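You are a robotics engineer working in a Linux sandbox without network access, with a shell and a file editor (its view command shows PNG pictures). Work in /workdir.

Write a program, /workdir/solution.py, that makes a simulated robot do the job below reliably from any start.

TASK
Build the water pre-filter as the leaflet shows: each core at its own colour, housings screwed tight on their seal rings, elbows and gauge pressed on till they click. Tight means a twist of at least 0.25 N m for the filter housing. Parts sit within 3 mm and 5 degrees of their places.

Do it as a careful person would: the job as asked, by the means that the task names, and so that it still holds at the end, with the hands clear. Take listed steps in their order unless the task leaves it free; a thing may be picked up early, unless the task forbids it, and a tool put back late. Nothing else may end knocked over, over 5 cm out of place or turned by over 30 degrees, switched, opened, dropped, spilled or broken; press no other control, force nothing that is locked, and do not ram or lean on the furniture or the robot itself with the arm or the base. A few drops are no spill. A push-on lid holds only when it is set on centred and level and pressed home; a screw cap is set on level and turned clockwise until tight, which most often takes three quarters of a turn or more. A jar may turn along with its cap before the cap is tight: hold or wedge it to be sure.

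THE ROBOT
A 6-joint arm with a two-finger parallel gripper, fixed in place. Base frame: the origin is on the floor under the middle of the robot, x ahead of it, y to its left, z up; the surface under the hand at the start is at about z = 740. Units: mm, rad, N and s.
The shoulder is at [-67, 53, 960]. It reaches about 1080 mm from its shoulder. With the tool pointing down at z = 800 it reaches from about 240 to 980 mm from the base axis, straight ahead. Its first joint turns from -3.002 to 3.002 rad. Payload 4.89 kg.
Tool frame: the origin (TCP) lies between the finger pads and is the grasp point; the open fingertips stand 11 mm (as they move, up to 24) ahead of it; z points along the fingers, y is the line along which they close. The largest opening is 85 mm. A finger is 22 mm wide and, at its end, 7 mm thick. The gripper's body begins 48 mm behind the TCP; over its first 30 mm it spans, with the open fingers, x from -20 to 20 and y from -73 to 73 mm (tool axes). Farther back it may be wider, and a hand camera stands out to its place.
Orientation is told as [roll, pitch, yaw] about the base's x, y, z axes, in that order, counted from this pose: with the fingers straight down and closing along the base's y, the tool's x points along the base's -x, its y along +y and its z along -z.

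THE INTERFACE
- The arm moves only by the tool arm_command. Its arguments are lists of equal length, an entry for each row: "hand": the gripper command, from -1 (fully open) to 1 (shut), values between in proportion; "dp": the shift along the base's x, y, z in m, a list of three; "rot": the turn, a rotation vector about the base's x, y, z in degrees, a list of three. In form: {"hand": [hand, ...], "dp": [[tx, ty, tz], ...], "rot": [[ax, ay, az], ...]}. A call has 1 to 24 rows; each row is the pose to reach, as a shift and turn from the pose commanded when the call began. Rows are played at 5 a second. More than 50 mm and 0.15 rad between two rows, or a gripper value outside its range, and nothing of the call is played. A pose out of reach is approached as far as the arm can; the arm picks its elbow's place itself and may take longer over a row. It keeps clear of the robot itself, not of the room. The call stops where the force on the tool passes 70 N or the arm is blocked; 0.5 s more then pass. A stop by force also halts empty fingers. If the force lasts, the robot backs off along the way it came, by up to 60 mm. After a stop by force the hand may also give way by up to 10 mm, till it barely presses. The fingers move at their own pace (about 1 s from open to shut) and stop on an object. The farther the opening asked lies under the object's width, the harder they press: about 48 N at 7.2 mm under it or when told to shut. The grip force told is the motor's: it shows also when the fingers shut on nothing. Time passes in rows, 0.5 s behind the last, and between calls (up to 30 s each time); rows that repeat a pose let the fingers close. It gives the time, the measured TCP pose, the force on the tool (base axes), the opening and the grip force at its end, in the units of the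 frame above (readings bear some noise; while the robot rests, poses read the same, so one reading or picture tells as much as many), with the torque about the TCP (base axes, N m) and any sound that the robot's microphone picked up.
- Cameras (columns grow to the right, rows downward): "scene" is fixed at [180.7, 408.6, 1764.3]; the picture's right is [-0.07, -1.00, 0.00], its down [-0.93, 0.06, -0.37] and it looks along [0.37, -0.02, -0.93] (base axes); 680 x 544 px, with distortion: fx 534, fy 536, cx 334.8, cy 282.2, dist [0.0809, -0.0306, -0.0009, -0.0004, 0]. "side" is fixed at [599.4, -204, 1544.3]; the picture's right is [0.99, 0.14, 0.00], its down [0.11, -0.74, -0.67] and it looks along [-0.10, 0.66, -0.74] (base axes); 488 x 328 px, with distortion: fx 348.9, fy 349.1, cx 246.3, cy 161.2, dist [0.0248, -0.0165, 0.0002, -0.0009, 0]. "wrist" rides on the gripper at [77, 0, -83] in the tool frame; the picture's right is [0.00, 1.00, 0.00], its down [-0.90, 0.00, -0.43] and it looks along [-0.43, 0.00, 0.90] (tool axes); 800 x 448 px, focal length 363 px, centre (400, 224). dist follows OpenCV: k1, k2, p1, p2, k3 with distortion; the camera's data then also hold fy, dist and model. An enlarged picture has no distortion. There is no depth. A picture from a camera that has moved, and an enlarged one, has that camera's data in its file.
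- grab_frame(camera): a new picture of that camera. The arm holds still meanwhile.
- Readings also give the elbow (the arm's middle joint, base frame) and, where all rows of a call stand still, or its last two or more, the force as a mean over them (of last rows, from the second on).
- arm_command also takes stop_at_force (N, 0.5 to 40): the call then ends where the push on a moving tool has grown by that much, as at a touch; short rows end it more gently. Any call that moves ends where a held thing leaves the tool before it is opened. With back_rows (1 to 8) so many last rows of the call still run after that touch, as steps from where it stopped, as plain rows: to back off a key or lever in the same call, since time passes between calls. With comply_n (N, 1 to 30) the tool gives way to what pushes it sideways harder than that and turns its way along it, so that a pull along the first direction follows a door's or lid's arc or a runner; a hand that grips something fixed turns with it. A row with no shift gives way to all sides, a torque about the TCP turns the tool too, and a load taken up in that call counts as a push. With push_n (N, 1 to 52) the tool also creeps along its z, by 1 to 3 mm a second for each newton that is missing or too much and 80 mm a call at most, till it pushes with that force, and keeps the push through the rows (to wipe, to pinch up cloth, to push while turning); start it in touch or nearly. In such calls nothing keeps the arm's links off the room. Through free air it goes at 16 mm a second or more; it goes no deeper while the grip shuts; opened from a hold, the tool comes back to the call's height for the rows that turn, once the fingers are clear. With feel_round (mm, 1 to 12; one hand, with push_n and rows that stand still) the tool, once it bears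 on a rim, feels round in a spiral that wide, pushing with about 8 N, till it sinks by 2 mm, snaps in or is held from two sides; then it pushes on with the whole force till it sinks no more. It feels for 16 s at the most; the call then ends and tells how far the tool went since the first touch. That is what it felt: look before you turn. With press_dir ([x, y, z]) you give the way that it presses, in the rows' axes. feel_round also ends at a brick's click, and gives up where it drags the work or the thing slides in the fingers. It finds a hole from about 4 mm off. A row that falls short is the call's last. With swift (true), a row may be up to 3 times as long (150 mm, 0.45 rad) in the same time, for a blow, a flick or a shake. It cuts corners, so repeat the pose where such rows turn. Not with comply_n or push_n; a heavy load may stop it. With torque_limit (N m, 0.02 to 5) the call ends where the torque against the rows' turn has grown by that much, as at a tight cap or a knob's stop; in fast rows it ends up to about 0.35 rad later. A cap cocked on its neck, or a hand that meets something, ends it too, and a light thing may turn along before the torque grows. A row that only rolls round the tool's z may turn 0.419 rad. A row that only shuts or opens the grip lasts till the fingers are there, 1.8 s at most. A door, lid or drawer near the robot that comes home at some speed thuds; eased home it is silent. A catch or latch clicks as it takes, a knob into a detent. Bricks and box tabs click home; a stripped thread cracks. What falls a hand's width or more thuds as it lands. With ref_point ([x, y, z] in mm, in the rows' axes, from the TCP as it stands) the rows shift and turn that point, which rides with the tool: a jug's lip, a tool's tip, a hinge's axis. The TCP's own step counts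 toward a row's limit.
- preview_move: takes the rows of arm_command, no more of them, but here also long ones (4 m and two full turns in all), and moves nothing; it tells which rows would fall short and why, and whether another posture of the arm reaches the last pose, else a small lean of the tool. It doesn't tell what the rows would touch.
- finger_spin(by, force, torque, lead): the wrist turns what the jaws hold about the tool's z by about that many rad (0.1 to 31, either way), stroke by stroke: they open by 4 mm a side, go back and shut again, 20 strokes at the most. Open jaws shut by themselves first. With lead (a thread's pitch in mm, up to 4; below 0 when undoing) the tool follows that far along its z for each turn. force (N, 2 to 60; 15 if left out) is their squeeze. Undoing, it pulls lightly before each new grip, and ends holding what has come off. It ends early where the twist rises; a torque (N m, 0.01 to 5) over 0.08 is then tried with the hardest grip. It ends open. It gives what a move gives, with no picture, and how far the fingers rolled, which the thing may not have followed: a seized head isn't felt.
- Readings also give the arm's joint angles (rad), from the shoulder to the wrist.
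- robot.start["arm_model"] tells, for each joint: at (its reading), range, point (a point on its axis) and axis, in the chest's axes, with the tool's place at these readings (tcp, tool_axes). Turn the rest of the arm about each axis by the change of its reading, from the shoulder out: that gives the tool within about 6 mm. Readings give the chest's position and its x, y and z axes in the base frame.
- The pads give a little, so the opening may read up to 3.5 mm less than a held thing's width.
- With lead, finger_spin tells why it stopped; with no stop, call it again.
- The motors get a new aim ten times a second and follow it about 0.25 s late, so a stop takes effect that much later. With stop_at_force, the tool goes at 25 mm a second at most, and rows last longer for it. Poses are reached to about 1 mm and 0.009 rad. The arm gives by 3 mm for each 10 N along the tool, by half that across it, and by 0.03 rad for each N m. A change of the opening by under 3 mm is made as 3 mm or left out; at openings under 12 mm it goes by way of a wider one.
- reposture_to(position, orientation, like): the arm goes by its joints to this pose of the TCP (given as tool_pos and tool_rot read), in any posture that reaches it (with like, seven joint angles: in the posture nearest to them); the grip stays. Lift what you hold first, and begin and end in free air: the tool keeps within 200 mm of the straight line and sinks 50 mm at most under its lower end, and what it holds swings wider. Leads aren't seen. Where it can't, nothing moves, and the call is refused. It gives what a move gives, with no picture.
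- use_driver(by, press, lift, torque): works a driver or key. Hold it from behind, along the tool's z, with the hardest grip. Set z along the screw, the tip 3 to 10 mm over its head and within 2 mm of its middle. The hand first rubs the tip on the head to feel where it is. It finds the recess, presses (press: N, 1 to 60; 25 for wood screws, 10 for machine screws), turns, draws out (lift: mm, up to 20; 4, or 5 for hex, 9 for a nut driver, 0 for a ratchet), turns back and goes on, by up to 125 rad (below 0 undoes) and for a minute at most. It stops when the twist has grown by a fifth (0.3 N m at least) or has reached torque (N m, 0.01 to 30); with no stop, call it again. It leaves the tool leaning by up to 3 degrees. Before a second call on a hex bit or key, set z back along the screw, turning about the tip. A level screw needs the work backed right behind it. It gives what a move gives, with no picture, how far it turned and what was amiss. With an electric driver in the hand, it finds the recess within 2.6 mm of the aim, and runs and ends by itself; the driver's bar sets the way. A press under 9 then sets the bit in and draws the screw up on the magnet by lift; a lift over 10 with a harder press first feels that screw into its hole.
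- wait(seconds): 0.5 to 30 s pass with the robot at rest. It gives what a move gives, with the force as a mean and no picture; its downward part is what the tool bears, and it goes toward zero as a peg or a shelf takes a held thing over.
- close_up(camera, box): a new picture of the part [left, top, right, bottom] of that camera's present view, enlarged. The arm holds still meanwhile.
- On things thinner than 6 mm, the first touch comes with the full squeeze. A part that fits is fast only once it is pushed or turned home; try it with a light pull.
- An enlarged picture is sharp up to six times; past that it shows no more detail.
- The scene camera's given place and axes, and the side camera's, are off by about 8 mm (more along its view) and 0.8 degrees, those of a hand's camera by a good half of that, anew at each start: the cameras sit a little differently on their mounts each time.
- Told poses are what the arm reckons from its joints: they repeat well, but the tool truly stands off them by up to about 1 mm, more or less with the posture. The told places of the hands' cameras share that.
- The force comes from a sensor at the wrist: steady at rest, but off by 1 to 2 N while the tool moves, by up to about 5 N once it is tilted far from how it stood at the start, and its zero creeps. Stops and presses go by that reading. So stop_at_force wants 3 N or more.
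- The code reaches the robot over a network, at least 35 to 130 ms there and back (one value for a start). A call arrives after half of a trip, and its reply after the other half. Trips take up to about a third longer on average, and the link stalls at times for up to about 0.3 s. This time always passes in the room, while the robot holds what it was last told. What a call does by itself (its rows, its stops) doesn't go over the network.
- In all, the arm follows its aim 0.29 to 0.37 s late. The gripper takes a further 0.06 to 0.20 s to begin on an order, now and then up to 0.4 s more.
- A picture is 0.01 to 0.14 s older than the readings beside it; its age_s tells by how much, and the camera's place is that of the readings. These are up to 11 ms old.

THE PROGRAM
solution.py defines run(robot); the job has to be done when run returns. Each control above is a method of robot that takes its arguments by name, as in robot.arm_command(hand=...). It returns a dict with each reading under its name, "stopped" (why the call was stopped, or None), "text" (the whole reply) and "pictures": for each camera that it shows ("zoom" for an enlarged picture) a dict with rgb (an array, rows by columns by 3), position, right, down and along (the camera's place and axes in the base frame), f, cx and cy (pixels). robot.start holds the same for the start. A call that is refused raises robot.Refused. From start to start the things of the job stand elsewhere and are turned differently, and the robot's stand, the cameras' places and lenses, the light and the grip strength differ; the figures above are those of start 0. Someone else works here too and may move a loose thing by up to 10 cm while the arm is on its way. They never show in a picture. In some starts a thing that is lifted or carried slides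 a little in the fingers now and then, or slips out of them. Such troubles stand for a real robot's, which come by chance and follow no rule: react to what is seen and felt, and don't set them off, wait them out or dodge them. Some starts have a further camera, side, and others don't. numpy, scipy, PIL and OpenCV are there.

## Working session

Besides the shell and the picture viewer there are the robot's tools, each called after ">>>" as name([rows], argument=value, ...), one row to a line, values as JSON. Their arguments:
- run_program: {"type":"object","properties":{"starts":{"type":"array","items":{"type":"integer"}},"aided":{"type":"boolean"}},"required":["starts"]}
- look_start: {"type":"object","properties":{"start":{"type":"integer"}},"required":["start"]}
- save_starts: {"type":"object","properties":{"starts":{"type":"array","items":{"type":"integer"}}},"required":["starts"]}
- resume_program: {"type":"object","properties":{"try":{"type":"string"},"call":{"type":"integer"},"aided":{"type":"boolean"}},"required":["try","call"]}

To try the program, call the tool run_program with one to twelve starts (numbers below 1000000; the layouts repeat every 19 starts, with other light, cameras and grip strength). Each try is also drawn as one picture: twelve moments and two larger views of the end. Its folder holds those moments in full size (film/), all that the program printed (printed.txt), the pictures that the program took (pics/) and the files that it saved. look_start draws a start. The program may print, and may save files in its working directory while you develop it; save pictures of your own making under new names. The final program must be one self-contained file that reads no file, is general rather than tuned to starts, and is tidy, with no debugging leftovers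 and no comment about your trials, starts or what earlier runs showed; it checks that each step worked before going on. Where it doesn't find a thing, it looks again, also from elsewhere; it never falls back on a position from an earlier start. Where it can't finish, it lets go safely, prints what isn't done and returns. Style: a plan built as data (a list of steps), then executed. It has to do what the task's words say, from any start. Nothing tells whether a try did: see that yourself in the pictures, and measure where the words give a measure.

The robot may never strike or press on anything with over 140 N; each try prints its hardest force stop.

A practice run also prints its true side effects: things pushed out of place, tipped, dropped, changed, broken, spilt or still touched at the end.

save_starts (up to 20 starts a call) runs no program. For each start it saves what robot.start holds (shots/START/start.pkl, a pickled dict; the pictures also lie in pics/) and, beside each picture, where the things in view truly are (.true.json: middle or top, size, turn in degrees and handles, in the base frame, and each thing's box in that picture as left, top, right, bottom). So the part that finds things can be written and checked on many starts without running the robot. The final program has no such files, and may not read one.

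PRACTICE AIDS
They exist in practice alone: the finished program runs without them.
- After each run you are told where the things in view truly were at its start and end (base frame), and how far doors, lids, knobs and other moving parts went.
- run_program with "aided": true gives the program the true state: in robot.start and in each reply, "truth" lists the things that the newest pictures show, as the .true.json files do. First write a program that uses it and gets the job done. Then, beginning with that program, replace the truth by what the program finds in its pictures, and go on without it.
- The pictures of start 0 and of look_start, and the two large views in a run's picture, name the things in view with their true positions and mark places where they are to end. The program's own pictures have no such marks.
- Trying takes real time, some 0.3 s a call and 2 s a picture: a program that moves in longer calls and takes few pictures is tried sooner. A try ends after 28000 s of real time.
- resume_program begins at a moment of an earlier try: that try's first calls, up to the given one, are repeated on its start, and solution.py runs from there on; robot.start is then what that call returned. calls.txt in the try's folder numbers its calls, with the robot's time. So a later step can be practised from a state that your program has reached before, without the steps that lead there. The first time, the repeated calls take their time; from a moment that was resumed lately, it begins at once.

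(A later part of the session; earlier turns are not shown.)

```bash
cd /workdir; awk '/^== seal ring at the white/,/^== white core/' runs/045_start11/log.txt | sed -e 's/stopped in row/r/; s/the force on the tool changed by as much as was ask//; s/  */ /g' | cut -c1-125 | head -75
```

```text
== seal ring at the white label t 27.7 call 9
 f006_RING locate sup 1.00 [283.66 719.96 751.69] d [-0.09 0.09 -0.31] yaw 0.6 tilt 1.7
 f007_RING locate sup 1.00 [284.34 718.4 751.88] d [-0.32 0.43 0.19] yaw 0.7 tilt 0.4
 f008_RING locate sup 0.98 [286.07 717.97 751.2 ] d [-0.42 0.42 -0.69] yaw 0.0 tilt 0.8
 weight 0.43
 f009_RING fit_twins sup 0.87 [ -0.33 26.2 -19.55] d [ 0.1 1.6 -0.45] yaw -126.3 tilt 0.7
 f010_RING fit_twins sup 0.88 [ -0.24 26.25 -19.71] d [-1.52 -0.91 2.39] yaw -126.0 tilt 0.9
 f011_RING fit_twins sup 0.88 [ -0.17 26.26 -19.72] d [-2.4 -0.91 2.26] yaw -126.2 tilt 1.0
 f012_RING fit_twins sup 0.88 [ -0.28 26.27 -19.75] d [ 0.23 -0.04 2.1 ] yaw -126.8 tilt 1.0
 f013_RING fit_twins sup 0.78 [ 0.95 26.68 -19.69] d [-1.34 -0.49 1.79] yaw -125.7 tilt 7.9
 f014_RING fit_twins sup 0.50 [ -1.19 26.02 -23.65] d [ 1.91 0.57 -2.41] yaw -125.2 tilt 9.7
 held [ -0.33 26.2 -19.55] [ -0.01 0.67 -126.26] op 5.9 44.5
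 f015_RING fit_twins sup 0.92 [ -0.27 26.24 -19.57] d [ 0.06 0.04 -0.02] yaw -125.0 tilt 0.5
 held [ -0.27 26.24 -19.57] [ -0.06 0.54 -125.01] op 5.9 45.1
 f016_MANIFOLD match_manifold sup 0.85 [503.99 540.49 739.27] d [-0.13 0.17 -0.73] yaw 20.6 tilt 0.1
 f017_RING fit_twins sup 0.94 [ -0.52 26.18 -19.43] d [-0.26 -0.05 0.13] yaw -124.6 tilt 0.7
 held [ -0.52 26.18 -19.43] [ -0.18 0.71 -124.62] op 5.9 44.2
 f018_MANIFOLD match_manifold sup 0.89 [505.1 539.83 738.85] d [-0.23 0.68 -1.15] yaw 20.6 tilt 0.2
 release foot 54.18 F [-0.6 -0.4 -0.1]
 f019_MANIFOLD match_manifold sup 0.86 [504.76 539.85 738.72] d [-0.34 0.5 -1.28] yaw 20.6 tilt 0.2
 f020_RING seen_on sup 0.49 [429.38 513.15 774.21] d [1.37 2.17 0.21] yaw 21.2 tilt 5.6
 f021_RING seen_on sup 0.42 [430.66 512.57 782.91] d [2.65 1.6 2.91] yaw 20.1 tilt 5.5
 f022_RING seen_on sup 0.39 [430.97 512.56 784.1 ] d [ 2.96 1.58 -1.9 ] yaw 20.4 tilt 5.7
 on None click False
!! TROUBLE ('the part does not sit home',) call 42
 f023_MANIFOLD match_manifold sup 0.86 [503.94 540.48 739.04] d [-0.12 -0.07 -0.96] yaw 20.6 tilt 0.1
 f024_MANIFOLD match_manifold sup 0.86 [503.91 540.45 739.08] d [-0.03 -0.03 -0.92] yaw 20.6 tilt 0.1
 f025_RING seen_on sup 0.36 [428.4 512.66 777.99] d [1.24 1.09 3.99] yaw 21.0 tilt 5.5
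 f026_RING seen_on sup 0.43 [428.53 512.42 779.56] d [ 1.37 0.85 -0.44] yaw 19.4 tilt 8.2
 f027_RING seen_on sup 1.00 [429.04 512.7 782.15] d [ 1.88 1.14 -3.85] yaw 22.7 tilt 17.0
 on (array([2.16, 0.4 , 8.15]), 17.0, 2.1) click False
 f028_MANIFOLD match_manifold sup 0.87 [503.91 540.48 739.03] d [ 0. 0.03 -0.97] yaw 20.6 tilt 0.1
 f029_RING seen_on sup 0.38 [428.46 512.67 778.11] d [1.29 1.07 4.11] yaw 20.1 tilt 6.0
 f030_RING seen_on sup 0.44 [428.54 512.46 779.64] d [ 1.38 0.85 -0.36] yaw 20.5 tilt 8.5
 f031_RING seen_on sup 1.00 [429.04 512.73 782.09] d [ 1.88 1.13 -3.91] yaw 22.7 tilt 17.1
 on (array([2.15, 0.4 , 8.09]), 17.1, 2.0) click False
 # 62 r 17: heard None [426.9, 511.4, 801.1] F [-0.1, -0.1, 0.9] op 50.1
 f032_MANIFOLD match_manifold sup 0.52 [503.81 540.34 739.68] d [ 0.42 -0.66 -0.32] yaw 20.6 tilt 0.0
 f033_RING seen_on sup 1.00 [427.07 510.89 773.13] d [-0.09 -0.71 -0.87] yaw 21.3 tilt 1.3
 on (array([-0.34, -0.64, -0.87]), 1.3, 0.7) click False
Done: seal ring at the white label
== seal ring at the orange label t 156.9 call 73
 f034_RING locate sup 1.00 [190.21 833.74 756.22] d [ 2.13 -4.48 4.22] yaw -1.2 tilt 0.3
 f035_RING locate sup 1.00 [189.19 834.04 752.23] d [-1.01 0.3 -3.98] yaw -0.1 tilt 0.6
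 f036_RING locate sup 0.99 [190.73 833.69 751.39] d [-0.61 0.51 -0.84] yaw -1.1 tilt 0.7
 weight 0.14
 f037_RING fit_twins sup 0.92 [ -0.22 26.24 -19.4 ] d [-0.32 0.95 -0.69] yaw -127.4 tilt 0.6
 held [ -0.22 26.24 -19.4 ] [ 0.14 0.54 -127.43] op 5.9 44.8
 f038_RING fit_twins sup 0.92 [ -0.26 26.22 -19.43] d [-0.03 -0.01 -0.03] yaw -126.6 tilt 0.6
 held [ -0.26 26.22 -19.43] [ 0.03 0.57 -126.6 ] op 5.9 45.2
 f039_MANIFOLD match_manifold sup 0.81 [503.98 540.18 739.86] d [ 0.07 0.4 -0.14] yaw 20.7 tilt 0.1
 f040_RING fit_twins sup 0.94 [ -0.41 26.26 -19.59] d [-0.15 0.04 -0.16] yaw -125.6 tilt 1.0
 held [ -0.41 26.26 -19.59] [ -0.45 0.89 -125.62] op 5.9 44.7
 f041_MANIFOLD match_manifold sup 0.85 [505. 539.51 739.46] d [-0.33 0.22 -0.54] yaw 20.7 tilt 0.3
 release foot 53.4 F [-0.2 -0.2 0.2]
 f042_MANIFOLD match_manifold sup 0.83 [504.83 539.8 739.31] d [-0.17 0.29 -0.69] yaw 20.7 tilt 0.3
 f043_RING seen_on sup 0.51 [506.5 542.09 773.36] d [ 1.68 2.29 -0.64] yaw 20.7 tilt 5.1
 f044_RING seen_on sup 0.42 [507.87 541.21 782.61] d [3.05 1.41 2.61] yaw 21.8 tilt 6.8
 f045_RING seen_on sup 0.33 [506.31 539.09 783.94] d [ 1.49 -0.71 -2.06] yaw 21.5 tilt 3.3
 on None click False
!! TROUBLE ('the part does not sit home',) call 108
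 f046_MANIFOLD match_manifold sup 0.83 [503.96 540.44 739.81] d [-0.16 -0.06 -0.19] yaw 20.7 tilt 0.1
 f047_MANIFOLD match_manifold sup 0.83 [504.01 540.44 739.83] d [ 0.05 -0. -0.17] yaw 20.7 tilt 0.1
 f048_RING seen_on sup 0.33 [505.43 541.49 777.87] d [1.42 1.05 3.87] yaw 21.3 tilt 3.6
 f049_RING seen_on sup 0.37 [505.16 539.96 782.33] d [ 1.15 -0.48 2.33] yaw 20.6 tilt 4.5
 f050_RING seen_on sup 0.42 [505.03 538.81 785.1 ] d [ 1.02 -1.63 -0.9 ] yaw 20.2 tilt 3.7
 on None click False
 f051_RING locate sup 1.00 [504.96 542.24 784.61] d [-9.6 -8.07 32.61] yaw 0.3 tilt 18.5
 f052_RING locate sup 1.00 [506.17 541.03 783.23] d [ 0.21 0.79 -1.38] yaw 1.0 tilt 18.5
 f053_RING locate sup 1.00 [506.6 540.04 782.52] d [-0.01 0.3 -0.71] yaw 3.5 tilt 19.0
 # 128 r 6: e heard None [529.6, 529.1, 812.7] F [0.3, -0.4, 0.5] op 15.1
!! TROUBLE ('the hand met something on its way down',) call 128
 f054_RING locate sup 1.00 [505.03 542.36 784.56] d [-9.67 -7.52 32.56] yaw 0.5 tilt 18.5
 f055_RING locate sup 1.00 [505.58 541.62 783.02] d [ 0.55 -0.74 -1.55] yaw 0.6 tilt 18.4
 f056_RING locate sup 0.99 [505.06 541.57 782.32] d [ 0.33 -0.05 -0.7 ] yaw 1.1 tilt 18.6
```

```bash
cd /workdir; ls; ls src dev; wc -l src/*; cat dev/build.sh
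```

```text
__pycache__
dev
pics
runs
shots
solution.py
src
src_019
src_025
src_026
src_032
src_038
src_039
src_wip40
start0
v
dev:
base.py
build.sh
df.py
dg.sh
dims.py
dr.sh
final_039.py
lg.sh
lib.py
lv.py
m1.py
m2.py
m3.py
m4.py
m5.py
m6.py
mont.py
ov.py
sm.sh
sub.py
t1.py
t10.py
t11.py
t12.py
t13.py
t14.py
t15.py
t16.py
t17.py
t18.py
t19.py
t2.py
t20.py
t21.py
t22.py
t23.py
t24.py
t25.py
t26.py
t27.py
t28.py
t3.py
t4.py
t5.py
t6.py
t7.py
t8.py
t9.py
tk.py
x16.py
x_a.py
x_b.py
x_c.py
x_d.py
x_data.py
x_dbg.py
x_drop.py
x_drop2.py
x_r.py
x_s.py

src:
a_head.py
b_shapes.py
c_vision.py
d_arm.py
e_cell.py
f_job.py
g_plan.py
   97 src/a_head.py
   95 src/b_shapes.py
  301 src/c_vision.py
  205 src/d_arm.py
  169 src/e_cell.py
  625 src/f_job.py
   33 src/g_plan.py
 1525 total
#!/bin/bash
# build.sh [extra files...]
cd /workdir; cat src/[a-y]_*.py "$@" > solution.py; python -m py_compile solution.py
```

```bash
cd /workdir; cat src/f_job.py
```

```text
# ---------------------------------------------------------------------------- parts and steps

@dataclass(eq=False)
class Kind:
    """How one kind of part is found and held."""
    shape: Shape
    signature: tuple    # what makes it stand out in a picture, see spots()
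    rest: float         # the height of its foot on its tray
    support: float      # the share of its outline that has to be seen
    opening: float      # of the fingers before the grip
    width: float        # of the part in the fingers
    squeeze: float      # the opening asked for in the grip
    depth: float        # how far the fingertips reach down from its top
    pusher: float = 0.0  # the opening at which the fingertips bear on its top
    asides: tuple = (0,)  # from its axis to the grasp point, along the closing line
    sway: float = 2.0   # how far a picture may correct its tilt in the fingers
    yaws: tuple = (0,)  # the turns at which to look for it
    may_lean: bool = False
    falls: tuple = ()   # the ways in which it lies when it has fallen over,
    holds: tuple = ()   # and the places along its axis by which it may be taken then, the best first

    @property
    def is_fitting(self):
        """Fittings face a certain way, and click home."""
        return len(self.yaws) > 1


RINGS = Kind(RING, (redness, [(26, 14)], [([(12, 14), (38, 14)], 0.6)], 0.03),
             rest=12, support=0.7, opening=15, width=6, squeeze=0, depth=3.4, pusher=49.5,
             asides=(24.8, -24.8), may_lean=True)
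CORES = Kind(CORE, (whiteness, [(10, 89), (14, 89)], [([(2, 89)], 0.5), ([(25, 89)], 0.6)], 0.04),
             rest=4, support=0.7, opening=56, width=36, squeeze=0, depth=30, pusher=18,
             falls=CORE_FALLS, holds=(62, 18, 40, 74))
HOUSINGS = Kind(HOUSING, (tint, [(18, 15), (18, 50), (18, 90)], [([(38, 15), (38, 90)], 0.55), ([(70, 50)], 0.75)], 0.02),
                rest=4, support=0.45, opening=76, width=56, squeeze=50, depth=24, sway=0.1,
                falls=HOUSING_FALLS, holds=(72, 30, 50))
ELBOWS = Kind(ELBOW, (whiteness, [(5, 30)], [([(26, 30)], 0.85)], 0.1),
              rest=4, support=0.75, opening=45, width=28, squeeze=0, depth=15, yaws=range(0, 360, 12),
              falls=ELBOW_FALLS, holds=(25, 17, 31))
GAUGES = Kind(GAUGE, (whiteness, [(7, 40), (12, 40)], [([(24, 40)], 0.85)], 0.1),
              rest=4, support=0.65, opening=55, width=38, squeeze=0, depth=15, pusher=24, yaws=range(0, 360, 4),
              falls=GAUGE_FALLS, holds=(28, 35, 21))


@dataclass
class Step:
    """One part and its place. Turns are counted from the manifold's own yaw."""
    name: str
    kind: Kind
    place: tuple        # x and y on the manifold
    seat: float         # the height of its foot when it is home
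    put_on: object      # the method of Builder that sets it there and lets go
    finish: object      # the method of Builder that makes sure that it is home
    hand_turns: tuple   # the hand's turns at which it has room there, the best first
    colour: str = None


@dataclass
class Progress:
    """How far the present step has got."""
    source: Pose = None     # where the part was taken from
    hand_turn: float = 0.0  # the hand's turn over the manifold
    delivered: bool = False
    turned: float = 0.0     # how far a housing has been screwed,
    sunk: float = 0.0       # and how far it has gone down meanwhile
    grasps: list = field(default_factory=list)  # the hand's poses in the grasps that were tried


# ---------------------------------------------------------------------------- building

CLEAR = TABLE + 160.0
SURVEY_HEIGHT = TABLE + 340.0
LIFT = 40.0
FARTHEST = 1060.0
UPSIDE_DOWN = 135.0
ATTEMPTS = 6
CLICK_FORCE = 56.0
TIGHT = 0.25
PITCH = 3.0
FULL_TURN = 360 * (BOSS_TOP - HOUSING_SEAT) / PITCH
SCREWING_OPENING = 68.0
# Places to look from, as azimuth and radius relative to the manifold.
OVER_MANIFOLD = (0, -70)
VIEWPOINTS = ((24, 70), (-24, 70), (22, -60), (-22, -60), OVER_MANIFOLD, (36, 20), (-32, -20), (24, 170), (-22, 150))


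class Builder:
    """Fetches the parts and puts them on the manifold."""

    def __init__(self, robot):
        self.start_views = [View(picture) for picture in robot.start["pictures"].values()]
        self.arm = Arm(robot)
        self.eyes = Eyes(self.arm, robot.start["pictures"]["wrist"])
        self.viewpoints = list(VIEWPOINTS)
        self.overviews = defaultdict(list)  # for each kind, the pictures in which its parts were found
        self.crowd = []     # the tall things near the last of them
        self.held = None    # the pose of the held part in the hand's frame
        self.progress = Progress()

    def prepare(self):
        """Finds the manifold, and calibrates the wrist camera on it."""
        self.eyes.manifold = find_manifold(self.start_views)
        for _ in range(ATTEMPTS):
            if self.eyes.manifold is not None and self.eyes.calibrate():
                return
            self.search_manifold(None)
        raise Trouble("the wrist camera could not be calibrated on the manifold")

    def do(self, step):
        """Carries out one step, and takes it up again where something went wrong."""
        self.progress, self.arm.clicked = Progress(), False
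        for attempt in range(ATTEMPTS):
            try:
                if attempt:
                    self.recover(step, afresh=attempt % 2 == 0)
                if not self.progress.delivered:
                    if self.held is None:
                        self.fetch(step)
                    self.carry(step)
                    step.put_on(self, step)
                    self.progress.delivered = True
                step.finish(self, step)
                self.clear()
                self.eyes.mounted += step.kind.shape.placed(upright((*step.place, step.seat)))
                return
            except Trouble:
                if attempt == ATTEMPTS - 1:
                    raise

    def fetch(self, step):
        part = self.find(step)
        if part is None and step.kind.falls and self.retrieve(step.kind):
            part = self.find(step)
        if part is None:
            raise Trouble("the part was not found")
        self.pick(step, part)

    def recover(self, step, afresh):
        """Gets the hand clear, and finds out where the part is: in the fingers, in its place or elsewhere."""
        self.let_go(keep=self.holds(step.kind) and self.progress.source.tilt < 45 and not afresh)
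        self.viewpoints.append(self.viewpoints.pop(0))
        self.viewpoints.sort(key=lambda viewpoint: viewpoint != OVER_MANIFOLD)
        if self.progress.delivered:
            self.go_over(lambda: self.pushing_hand(step, 0).at(CLEAR + 25))
            self.progress.delivered = self.arm.clicked or self.progress.turned > 0 or self.seen_on(step) is not None

    def let_go(self, keep=False):
        """Clears the hand from the work. A held part, unless it is kept, goes back to where it was."""
        arm = self.arm
        arm.relax()
        if self.held is not None and arm.grips() and not arm.clicked:
            self.clear()
            if keep:
                return
            arm.approach(self.progress.source.raised(25) * self.held.inverse())
            arm.lower(45)
        arm.ease_off(1.0)
        self.release(arm.opening + 10 if arm.grips() else arm.width)
        self.clear()

    def clear(self):
        """Rises until the fingers, and what they hold, are above everything on the table."""
        self.arm.rise(CLEAR + (25 if self.held is None else -self.held.pos[2]))

    def target(self, step, height):
        return self.eyes.manifold((*step.place, height))

    # ------------------------------------------------------------------------ finding

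    def survey(self, bearing, radius):
        """A picture from high above the table."""
        height = SURVEY_HEIGHT - (0 if self.held is None else self.held.pos[2])
        if self.held is None:
            self.arm.width = FULL_OPENING
        self.arm.travel(hand_pose(at_height(min(radius, 860) * heading(bearing), height), bearing), height)
        return self.eyes.look()

    def search_manifold(self, last):
        """Looks for the manifold from high up: first in the direction of the hand, then to either side."""
        ahead = azimuth(self.arm.pose.pos)
        for turn in (0, -25, 25, -50, 50, -75):
            rough = find_manifold([self.survey(ahead + turn, 550)], last)
            if rough is not None:
                self.eyes.manifold = rough
                return
        raise Trouble("the manifold was not found")

    def on_manifold(self, point):
        x, y, _ = self.eyes.manifold.inverse()(point)
        return abs(x) < 165 and abs(y + 11) < 60

    def loose(self, view, kind):
        """The likely places of parts of a kind that are not on the manifold."""
        return [spot for spot in spots(view, kind.signature, 12) if not self.on_manifold(spot)]

    def find(self, step):
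        """Looks for the standing part from one viewpoint after another. None if it is seen from none of them."""
        kind, middle = step.kind, self.eyes.manifold.pos
        for viewpoint in list(self.viewpoints):
            view = self.survey(azimuth(middle) + viewpoint[0], apart(middle, (0, 0)) + viewpoint[1])
            self.eyes.find_manifold_moved(view, 12)
            view = self.eyes.behind_mounted(view, self.eyes.manifold, bosses=[])
            found = self.loose(view, kind)
            if kind is RINGS:   # one that has fallen onto the manifold is in the way, so it comes first
                found = sorted(spots(view, kind.signature, 5), key=self.on_manifold, reverse=True)
            for spot in found[:5]:
                guess = upright(at_height(spot, TABLE + kind.rest))
                part = self.eyes.recognise(step, guess, 9 + kind.shape.height / 7, kind.yaws)
                if part is not None:
                    self.viewpoints.sort(key=lambda other: other != viewpoint)
                    self.size_up(kind, part, view)
                    return part
        return None

    def size_up(self, kind, part, view):
        """Notes what stands around a part, from a picture that shows all of its surroundings."""
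        if not view.inside(view.project(part.pos + circle(80, 0))).all():
            view = self.survey(azimuth(part.pos), apart(part.pos, (0, 0)))
        tall = spots(view, CORES.signature, 3) + ([] if kind is RINGS else self.loose(view, kind)[:3])
        self.overviews[kind].append(view)
        self.crowd = [other for other in tall if apart(other, part.pos) > 30]

    # ------------------------------------------------------------------------ picking

    def merit(self, hand, kind, part):
        """How well a grasp keeps the camera and the fingers away from other things, and the wrist unturned."""
        others = self.crowd + [self.eyes.manifold((x, 0, 0)) for x in BOSSES.values()]
        finger = kind.opening / 2 + 7
        probes = [(-80, 0, 90), (60, 0, 90), (0, finger, 50), (0, -finger, 50)]
        spare = min(apart(hand((x, y, 0)), other) - need for x, y, need in probes for other in others)
        merit = min(spare, 0) - 0.1 * abs(self.arm.wrist(hand))
        if kind is RINGS:   # a leaning ring is best taken halfway up
            side = azimuth(hand.pos - part.pos)
            merit += 300 * footing(self.overviews[kind][-1], part, side)
            merit -= 300 * max(abs(part.axis @ heading(side)) - 0.05, 0)
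        return merit

    def grasps(self, step, part):
        """Possible grasps of a part, the best first, as the hand's pose and its later turn over the manifold."""
        kind = step.kind
        z = part.pos[2] + kind.shape.height - kind.depth + tip_length(kind.width)
        if kind.is_fitting:
            for turn in step.hand_turns:
                skew = math.radians(abs(wrap(2 * turn)) / 2)
                aside = (19 * math.cos(skew) + 8.5 * math.sin(skew) - 9) / 2 * np.sign(math.cos(math.radians(turn)))
                yaw = part.yaw + turn
                yield hand_pose(at_height(part.pos + aside * (kind is ELBOWS) * heading(yaw + 90), z), yaw), turn
            return
        for pitch in range(0, -30, -3):
            hands = [hand_pose(at_height(part.pos + aside * heading(yaw + 90), z), yaw, pitch)
                     for yaw in self.arm.bearing(part.pos) + np.arange(-120, 121, 5) for aside in kind.asides]
            for hand in sorted(hands, key=lambda hand: -self.merit(hand, kind, part)):
                for turn in step.hand_turns:
                    yield hand, turn

    def grasp(self, step, part):
        """The first grasp that the arm can lift from, with the wrist in its range here and over the manifold."""
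        arm = self.arm
        for tried in (self.progress.grasps, []):
            for hand, turn in self.grasps(step, part):
                there = hand_pose(self.target(step, 0), self.eyes.manifold.yaw + turn)
                wrist = max(abs(arm.wrist(hand)), abs(arm.wrist(there))) + hand.tilt / 2
                fresh = all(abs(wrap(2 * (hand.yaw - old.yaw))) > 34 or apart(hand.pos, old.pos) > 20 for old in tried)
                if fresh and wrist < WRIST_RANGE - 2 and arm.reaches(hand.raised(LIFT)):
                    return hand, turn
        raise Trouble("the part is out of reach")

    def pick(self, step, part):
        """Closes in on a part, looking at it anew on the way, and lifts it."""
        arm, kind = self.arm, step.kind
        arm.width = kind.opening
        hand, self.progress.hand_turn = self.grasp(step, part)
        place = upright(part.pos, part.yaw)
        grasp = place.inverse() * hand
        arm.travel(hand.at(CLEAR + 25), CLEAR + 25)
        unloaded = arm.force[2]
        for radius, above in ((14, kind.depth + 15 + part.tilt / 2), (6, 0)):
            part = self.eyes.recognise(step, part, radius)
            if part is None:
                raise Trouble("the part is no longer where it was")
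            self.progress.grasps.append(hand)
            place = upright(part.pos, part.yaw if kind.is_fitting else place.yaw)
            part = Pose(part.pos, part.lean * place.rot) if part.tilt > 3 else place
            arm.approach((place * grasp).raised(above))
        self.progress.source = place
        if kind is RINGS:
            part = self.reach_past(part)
        arm.grip(kind.squeeze)
        self.held = gripped = arm.pose.inverse() * part
        self.check_grip(kind)
        arm.rise(arm.aim.pos[2] + LIFT, 8)
        if kind is RINGS and unloaded - arm.force[2] > 2.3:    # a slat of the tray is pinched with it
            arm.glide(arm.aim.raised(2 - LIFT), 4.0)
            self.release(kind.opening)
            raise Trouble("something else comes up with the part")
        self.clear()
        self.check_held(kind)
        if gripped.pos[2] - self.held.pos[2] > max(kind.depth / 2, 8):
            self.let_go()
            raise Trouble("the part has slid too far down in the fingers")

    def reach_past(self, ring):
< truncated lines 305-320 >
...ow the part sits in the fingers now."""
        self.check_grip(kind)
        held = self.eyes.in_fingers(kind, self.held)
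        if held is None:
            raise Trouble("the part is not seen in the fingers")
        self.held = held

    # ------------------------------------------------------------------------ parts that have fallen over

    def retrieve(self, kind):
        """Looks where the table has changed for a part that has fallen over, and stands it up. True if there is one."""
        leads = []
        for before in self.overviews[kind][::-1]:
            self.arm.travel(before.told * self.eyes.camera.inverse(), CLEAR + 25)
            view = self.eyes.behind_mounted(self.eyes.look(), self.eyes.manifold)
            for lead in changes(before, view, kind.shape.height)[:8]:
                fresh = all(apart(lead, other) > 15 for other in leads)
                if fresh and apart(lead, (0, 0)) < FARTHEST and not self.on_manifold(lead):
                    leads.append(lead)
                    part = self.look_down(kind, lead)
                    if part is not None:
                        self.size_up(kind, part, view)
                        self.stand_up(kind, part)
                        return True
        return False

    def look_down(self, kind, spot):
        """The pose of a part that has fallen over near a spot, seen from two sides. None if there is none."""
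        over = at_height(min(apart(spot, (0, 0)) - 15, 860) * heading(azimuth(spot)), CLEAR + 70)
        self.arm.width, views = FULL_OPENING, []
        for turn in (-50, 50):
            self.arm.travel(hand_pose(over, azimuth(spot) + turn), over[2])
            view = self.eyes.look(circle(35 + kind.shape.height, TABLE, *spot[:2]))
            views.append(self.eyes.behind_mounted(view, self.eyes.manifold))
        part, support = locate_lying(kind, spot, views)
        return part if support > 0.6 else None

    def stand_up(self, kind, part):
        """Lays a fallen part where the table is bare, and turns it upright there by up to a quarter turn at a time."""
        spot, middle = self.barest_spot(kind), self.eyes.manifold.pos
        self.take_lying(kind, part, [hand for hold in kind.holds for hand in self.across(kind, part, hold, 0)])
        self.set_down(kind, spot, 0)
        for _ in range(2):
            part = self.look_down(kind, spot)
            if part is None:
                raise Trouble("the part does not lie where it was laid")
            hands = self.across(kind, part, kind.holds[0], -30)
            if part.tilt < UPSIDE_DOWN:
                self.take_lying(kind, part, hands[:1])
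                self.set_down(kind, spot, part.tilt - 30)
                break
            self.take_lying(kind, part, hands)
            self.set_down(kind, spot, 60)
        self.viewpoints.insert(0, (azimuth(spot) - azimuth(middle), apart(spot, (0, 0)) - apart(middle, (0, 0))))

    def barest_spot(self, kind):
        """A place near the robot where the table is bare, with room to its left for the leaning hand."""
        def clutter(spot):
            pixels = view.project(upright(spot, self.arm.bearing(spot))(room))
            return np.where(view.sees(pixels), contrast(table, view.sample(pixels), np.array(ANY)), 0.3).mean()

        ahead = azimuth(self.eyes.manifold.pos)
        view = self.survey(ahead, 490)
        self.overviews[kind].append(view)
        table = view.colour(self.eyes.manifold(circle(170, 0)))
        room = box(range(-80, 81, 10), range(-80, 241, 10), [0])
        return min((at_height(radius * heading(ahead + turn), TABLE)
                    for radius in range(450, 651, 20) for turn in range(-40, 31, 4)), key=clutter)

    def across(self, kind, part, hold, pitch):
        """The two grasps across a fallen part at a place along its axis, with the fingertips just off the ground."""
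        ground = part(kind.shape.points)[:, 2].min()
        fingers = np.vstack(finger_solids(kind.width) + finger_solids(kind.opening))
        along = azimuth(part.axis if part.tilt < UPSIDE_DOWN else part.rot.apply((1, 0, 0)))
        hands = []
        for yaw in (along + 180, along):
            hand = hand_pose(part((0, 5 * (kind is ELBOWS), hold)), yaw, pitch)
            hand = self.arm.within_reach(hand.raised(LIFT)).raised(-LIFT)
            short = max(ground + 2 - hand(fingers)[:, 2].min(), 0)
            hands.append(Pose(hand.pos + short * (hand.axis + UP) / (hand.axis[2] + 1), hand.rot))
        return hands

    def take_lying(self, kind, part, hands):
        """Lifts a fallen part by the best of some grasps that the hand gets down to."""
        arm = self.arm
        arm.width = kind.opening - 3
        hands = [hand for hand in hands if abs(arm.wrist(hand)) < WRIST_RANGE - 2 - hand.tilt / 2]
        for hand in sorted(hands, key=lambda hand: -self.merit(hand, kind, part)):
            arm.travel(hand.at(CLEAR + 25), CLEAR + 25)
            if arm.glide(hand.raised(20), 5.0, stop_at_force=4) or arm.lower(20, 1.0):
                arm.ease_off(2.0)
            if arm.pose.pos[2] < hand.pos[2] + 5:
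                arm.grip(kind.squeeze)
                self.progress.source, self.held = part, arm.pose.inverse() * part
                arm.rise(arm.aim.pos[2] + LIFT, 8)
                if arm.grips():
                    return
                break
        raise Trouble("the hand does not get hold of the fallen part")

    def set_down(self, kind, spot, pitch):
        """Sets the held part down on the table, with the hand pitched to the left."""
        arm = self.arm
        hand = hand_pose(spot, arm.bearing(spot) + 90, pitch)
        hand = hand.raised(TABLE - (hand * self.held)(kind.shape.points)[:, 2].min())
        arm.travel(hand.at(CLEAR + 80), CLEAR + 80)
        arm.approach(hand.raised(10))
        if not arm.lower(20):
            raise Trouble("the part does not come down on the table")
        arm.ease_off(1.0)
        self.release(kind.opening)
        arm.rise(arm.aim.pos[2] + LIFT, 8)
        self.clear()

    # ------------------------------------------------------------------------ placing

    def foot(self):
        """The height of the held part's foot above the table."""
        return (self.arm.pose * self.held).pos[2] - TABLE

    def hand_over(self, step, height):
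        """The hand's pose that holds the part upright over its place."""
        turn = 0.0 if step.kind.is_fitting else self.progress.hand_turn + self.held.yaw
        return upright(self.target(step, height), self.eyes.manifold.yaw + turn) * self.held.inverse()

    def look_past(self, kind):
        """A picture in which the held part is known to hide things."""
        view = self.eyes.look()
        return view if self.held is None else view.behind(kind.shape.placed(self.arm.pose * self.held))

    def go_over(self, hand, kind=None):
        """Goes to a pose of the hand that depends on the manifold, and follows the manifold if it has moved."""
        for _ in range(4):
            goal = hand()
            self.arm.move(hand_pose(goal.pos, goal.yaw))
            if self.held is not None:
                self.check_held(kind)
            if not self.eyes.follow_manifold(self.look_past(kind)):
                self.search_manifold(self.eyes.manifold)
            elif apart(goal.pos, hand().pos) < 15:
                return
        raise Trouble("the manifold does not stay in its place")

    def carry(self, step):
        self.go_over(lambda: self.hand_over(step, CLEAR - TABLE), step.kind)

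    def present(self, step, height):
        """Brings the part over its place with its foot at a height, and sees that it is there."""
        arm = self.arm
        for _ in range(3):
            arm.approach(self.hand_over(step, height))
            if step.kind is HOUSINGS:   # its clear rim can't be told from the ring right behind it
                self.check_grip(step.kind)
            else:
                self.check_held(step.kind)
            if not self.eyes.match_manifold(self.look_past(step.kind), self.eyes.manifold, 3):
                raise Trouble("the manifold is no longer where it was")
            goal = self.hand_over(step, height)
            if np.linalg.norm(goal.pos - arm.pose.pos) < 4:
                arm.centre(goal)
                return
        raise Trouble("the part could not be brought over its place")

    def slide_on(self, step):
        """Lowers the held part over its peg until it bears on its seat; it feels round where it catches."""
        for _ in range(4):
            self.arm.lower(self.foot() - step.seat + 4)
            if self.foot() < step.seat + 4.5 or self.arm.clicked:
                return
            self.arm.feel_round()
        raise Trouble("the part does not slide onto its peg")

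    def release(self, opening):
        self.arm.grip(opening)
        self.held = None

    def put_ring(self, step):
        arm = self.arm
        self.present(step, BOSS_TOP + 13)
        if arm.lower(np.vstack(arm.fingers())[:, 2].min() - (TABLE + BOSS_TOP + 1.5)):
            arm.ease_off(1.5)
        self.release(10)

    def put_core(self, step):
        self.present(step, SPIGOT_TOP + 6)
        self.slide_on(step)
        self.release(50)

    def put_housing(self, step):
        self.present(step, BOSS_TOP + 8)
        self.arm.lower(self.foot() - HOUSING_SEAT)
        self.release(SCREWING_OPENING)

    def put_fitting(self, step):
        self.present(step, NIPPLE_TOP + 7)
        self.slide_on(step)
        self.arm.press(CLICK_FORCE, 7)
        self.release(step.kind.opening)

    # ------------------------------------------------------------------------ finishing

    def pushing_hand(self, step, above):
        """The hand's pose with its fingertips over the top of the seated part."""
        height = step.seat + step.kind.shape.height + tip_length(step.kind.pusher) + above
        return hand_pose(self.target(step, height), self.eyes.manifold.yaw + self.progress.hand_turn)

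    def seen_on(self, step):
        """How the part sits relative to its place, seen from just above. None if it is not there."""
        eyes, shape = self.eyes, step.kind.shape
        seat = upright((*step.place, step.seat))
        self.arm.rise(self.pushing_hand(step, 35).pos[2], 10)
        eyes.match_manifold(eyes.look().behind(shape.placed(eyes.manifold * seat)), eyes.manifold, 5)
        place = eyes.manifold * seat
        view = eyes.look_at(shape, place, 12)
        if step.kind is RINGS:
            view = view.behind([eyes.manifold(THREAD + [*step.place, 0])])
        for lift in (0, 6, 12):
            part, support = fit(shape, place.raised(lift), [view], (2, 2, 6, 3, 3, 6), (4, 2.5, 1.2, 0.7))
            if support > step.kind.support - 0.1:
                return place.inverse() * part
        return None

    def is_home(self, step, part):
        if step.kind.is_fitting:
            return self.arm.clicked and (part is None or abs(part.yaw) < 5)
        return part is not None and np.linalg.norm(part.pos) < 3 and part.tilt < 5

    def settle(self, step):
        """Checks that the part is home, and presses it down with the fingertips if it is not."""
        arm = self.arm
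        part = self.seen_on(step)
        if part is not None and not self.is_home(step, part):
            if step.kind is RINGS:  # one finger comes down on its high side
                unturned = arm.bearing(arm.pose.pos) - self.eyes.manifold.yaw
                self.progress.hand_turn = unturned + wrap(2 * (azimuth(part.axis) + 90 - unturned)) / 2
            above = max(part.pos[2], 0) + part.tilt / 2 + 5
            arm.grip(step.kind.pusher)
            arm.approach(self.pushing_hand(step, above))
            arm.lower(above + 2, CREEP / 2)
            arm.press(CLICK_FORCE if step.kind.is_fitting else 15, above)
            part = self.seen_on(step)
        if not self.is_home(step, part):
            raise Trouble("the part does not sit home")

    def regrip(self, step, wrist=WRIST_RANGE - 1):
        """Takes the housing anew, with the wrist wound back."""
        arm = self.arm
        arm.grip(SCREWING_OPENING)
        arm.aim = arm.pose
        top = BOSS_TOP + HOUSING.height - PITCH * min(self.progress.turned, FULL_TURN) / 360
        middle = self.target(step, top - HOUSINGS.depth + tip_length(HOUSINGS.width))
        hand = hand_pose(middle, arm.bearing(middle) + wrist)
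        if arm.pose.pos[2] > middle[2] + 15:
            arm.approach(hand)
        arm.move(hand)
        arm.grip(HOUSINGS.squeeze)
        self.check_grip(HOUSINGS)

    def restart_thread(self, step):
        """Centres a housing that has missed its thread, lifts it above the thread's start and sets it on again."""
        self.progress.turned = self.progress.sunk = 0.0
        self.regrip(step, WRIST_RANGE - 91)
        self.regrip(step)
        self.arm.glide(self.arm.aim.raised(15), 1.0, stop_at_force=4)
        self.arm.lower(15)
        self.regrip(step)

    def stroke(self, angles, **options):
        """Turns the housing by some rows, and keeps count of how far it went. True if it was stopped."""
        arm, before = self.arm, self.arm.pose
        stopped = arm.turn(angles, **options)
        self.progress.turned += arm.wrist(before) - arm.wrist(arm.pose)
        self.progress.sunk += before.pos[2] - arm.pose.pos[2]
        return stopped

    def tighten(self):
        """Turns on by small steps, in which the pads may slip now and then. True once the twist is high enough."""
        twists = [0.0, 0.0]
        while len(twists) < 22 and self.arm.wrist(self.arm.aim) > 2 - WRIST_RANGE:
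            self.stroke([0.75, 0.75, 0, 0])
            twists = sorted(twists + [self.arm.twist])
            if twists[-2] > 2.2 * TIGHT or twists[-1] > 3.3 * TIGHT:
                break
        return twists[-2] > 1.6 * TIGHT or twists[-1] > 3.3 * TIGHT

    def screw(self, step):
        """Turns the housing clockwise, stroke by stroke, and more slowly towards the end, until it is tight."""
        arm, progress = self.arm, self.progress
        self.regrip(step)
        for _ in range(30):
            room, brisk = arm.wrist(arm.aim) + WRIST_RANGE, FULL_TURN - 100 - progress.turned
            if progress.turned > 300 and progress.sunk < 0.5 * PITCH * progress.turned / 360:
                self.restart_thread(step)
            elif room < 12:
                self.regrip(step)
            else:
                pace, room = (20, min(room, brisk)) if brisk > 25 else (5, room)
                count = min(math.ceil(room / pace), 24)
                if self.stroke([min(room / count, pace)] * count, push_n=8, torque_limit=0.3) and self.tighten():
                    break
        else:
            raise Trouble("the housing does not get tight")
        arm.grip(SCREWING_OPENING)
        arm.aim = arm.pose
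        if progress.sunk < BOSS_TOP - HOUSING_SEAT - 3:
            raise Trouble("the housing binds before it is down")
```

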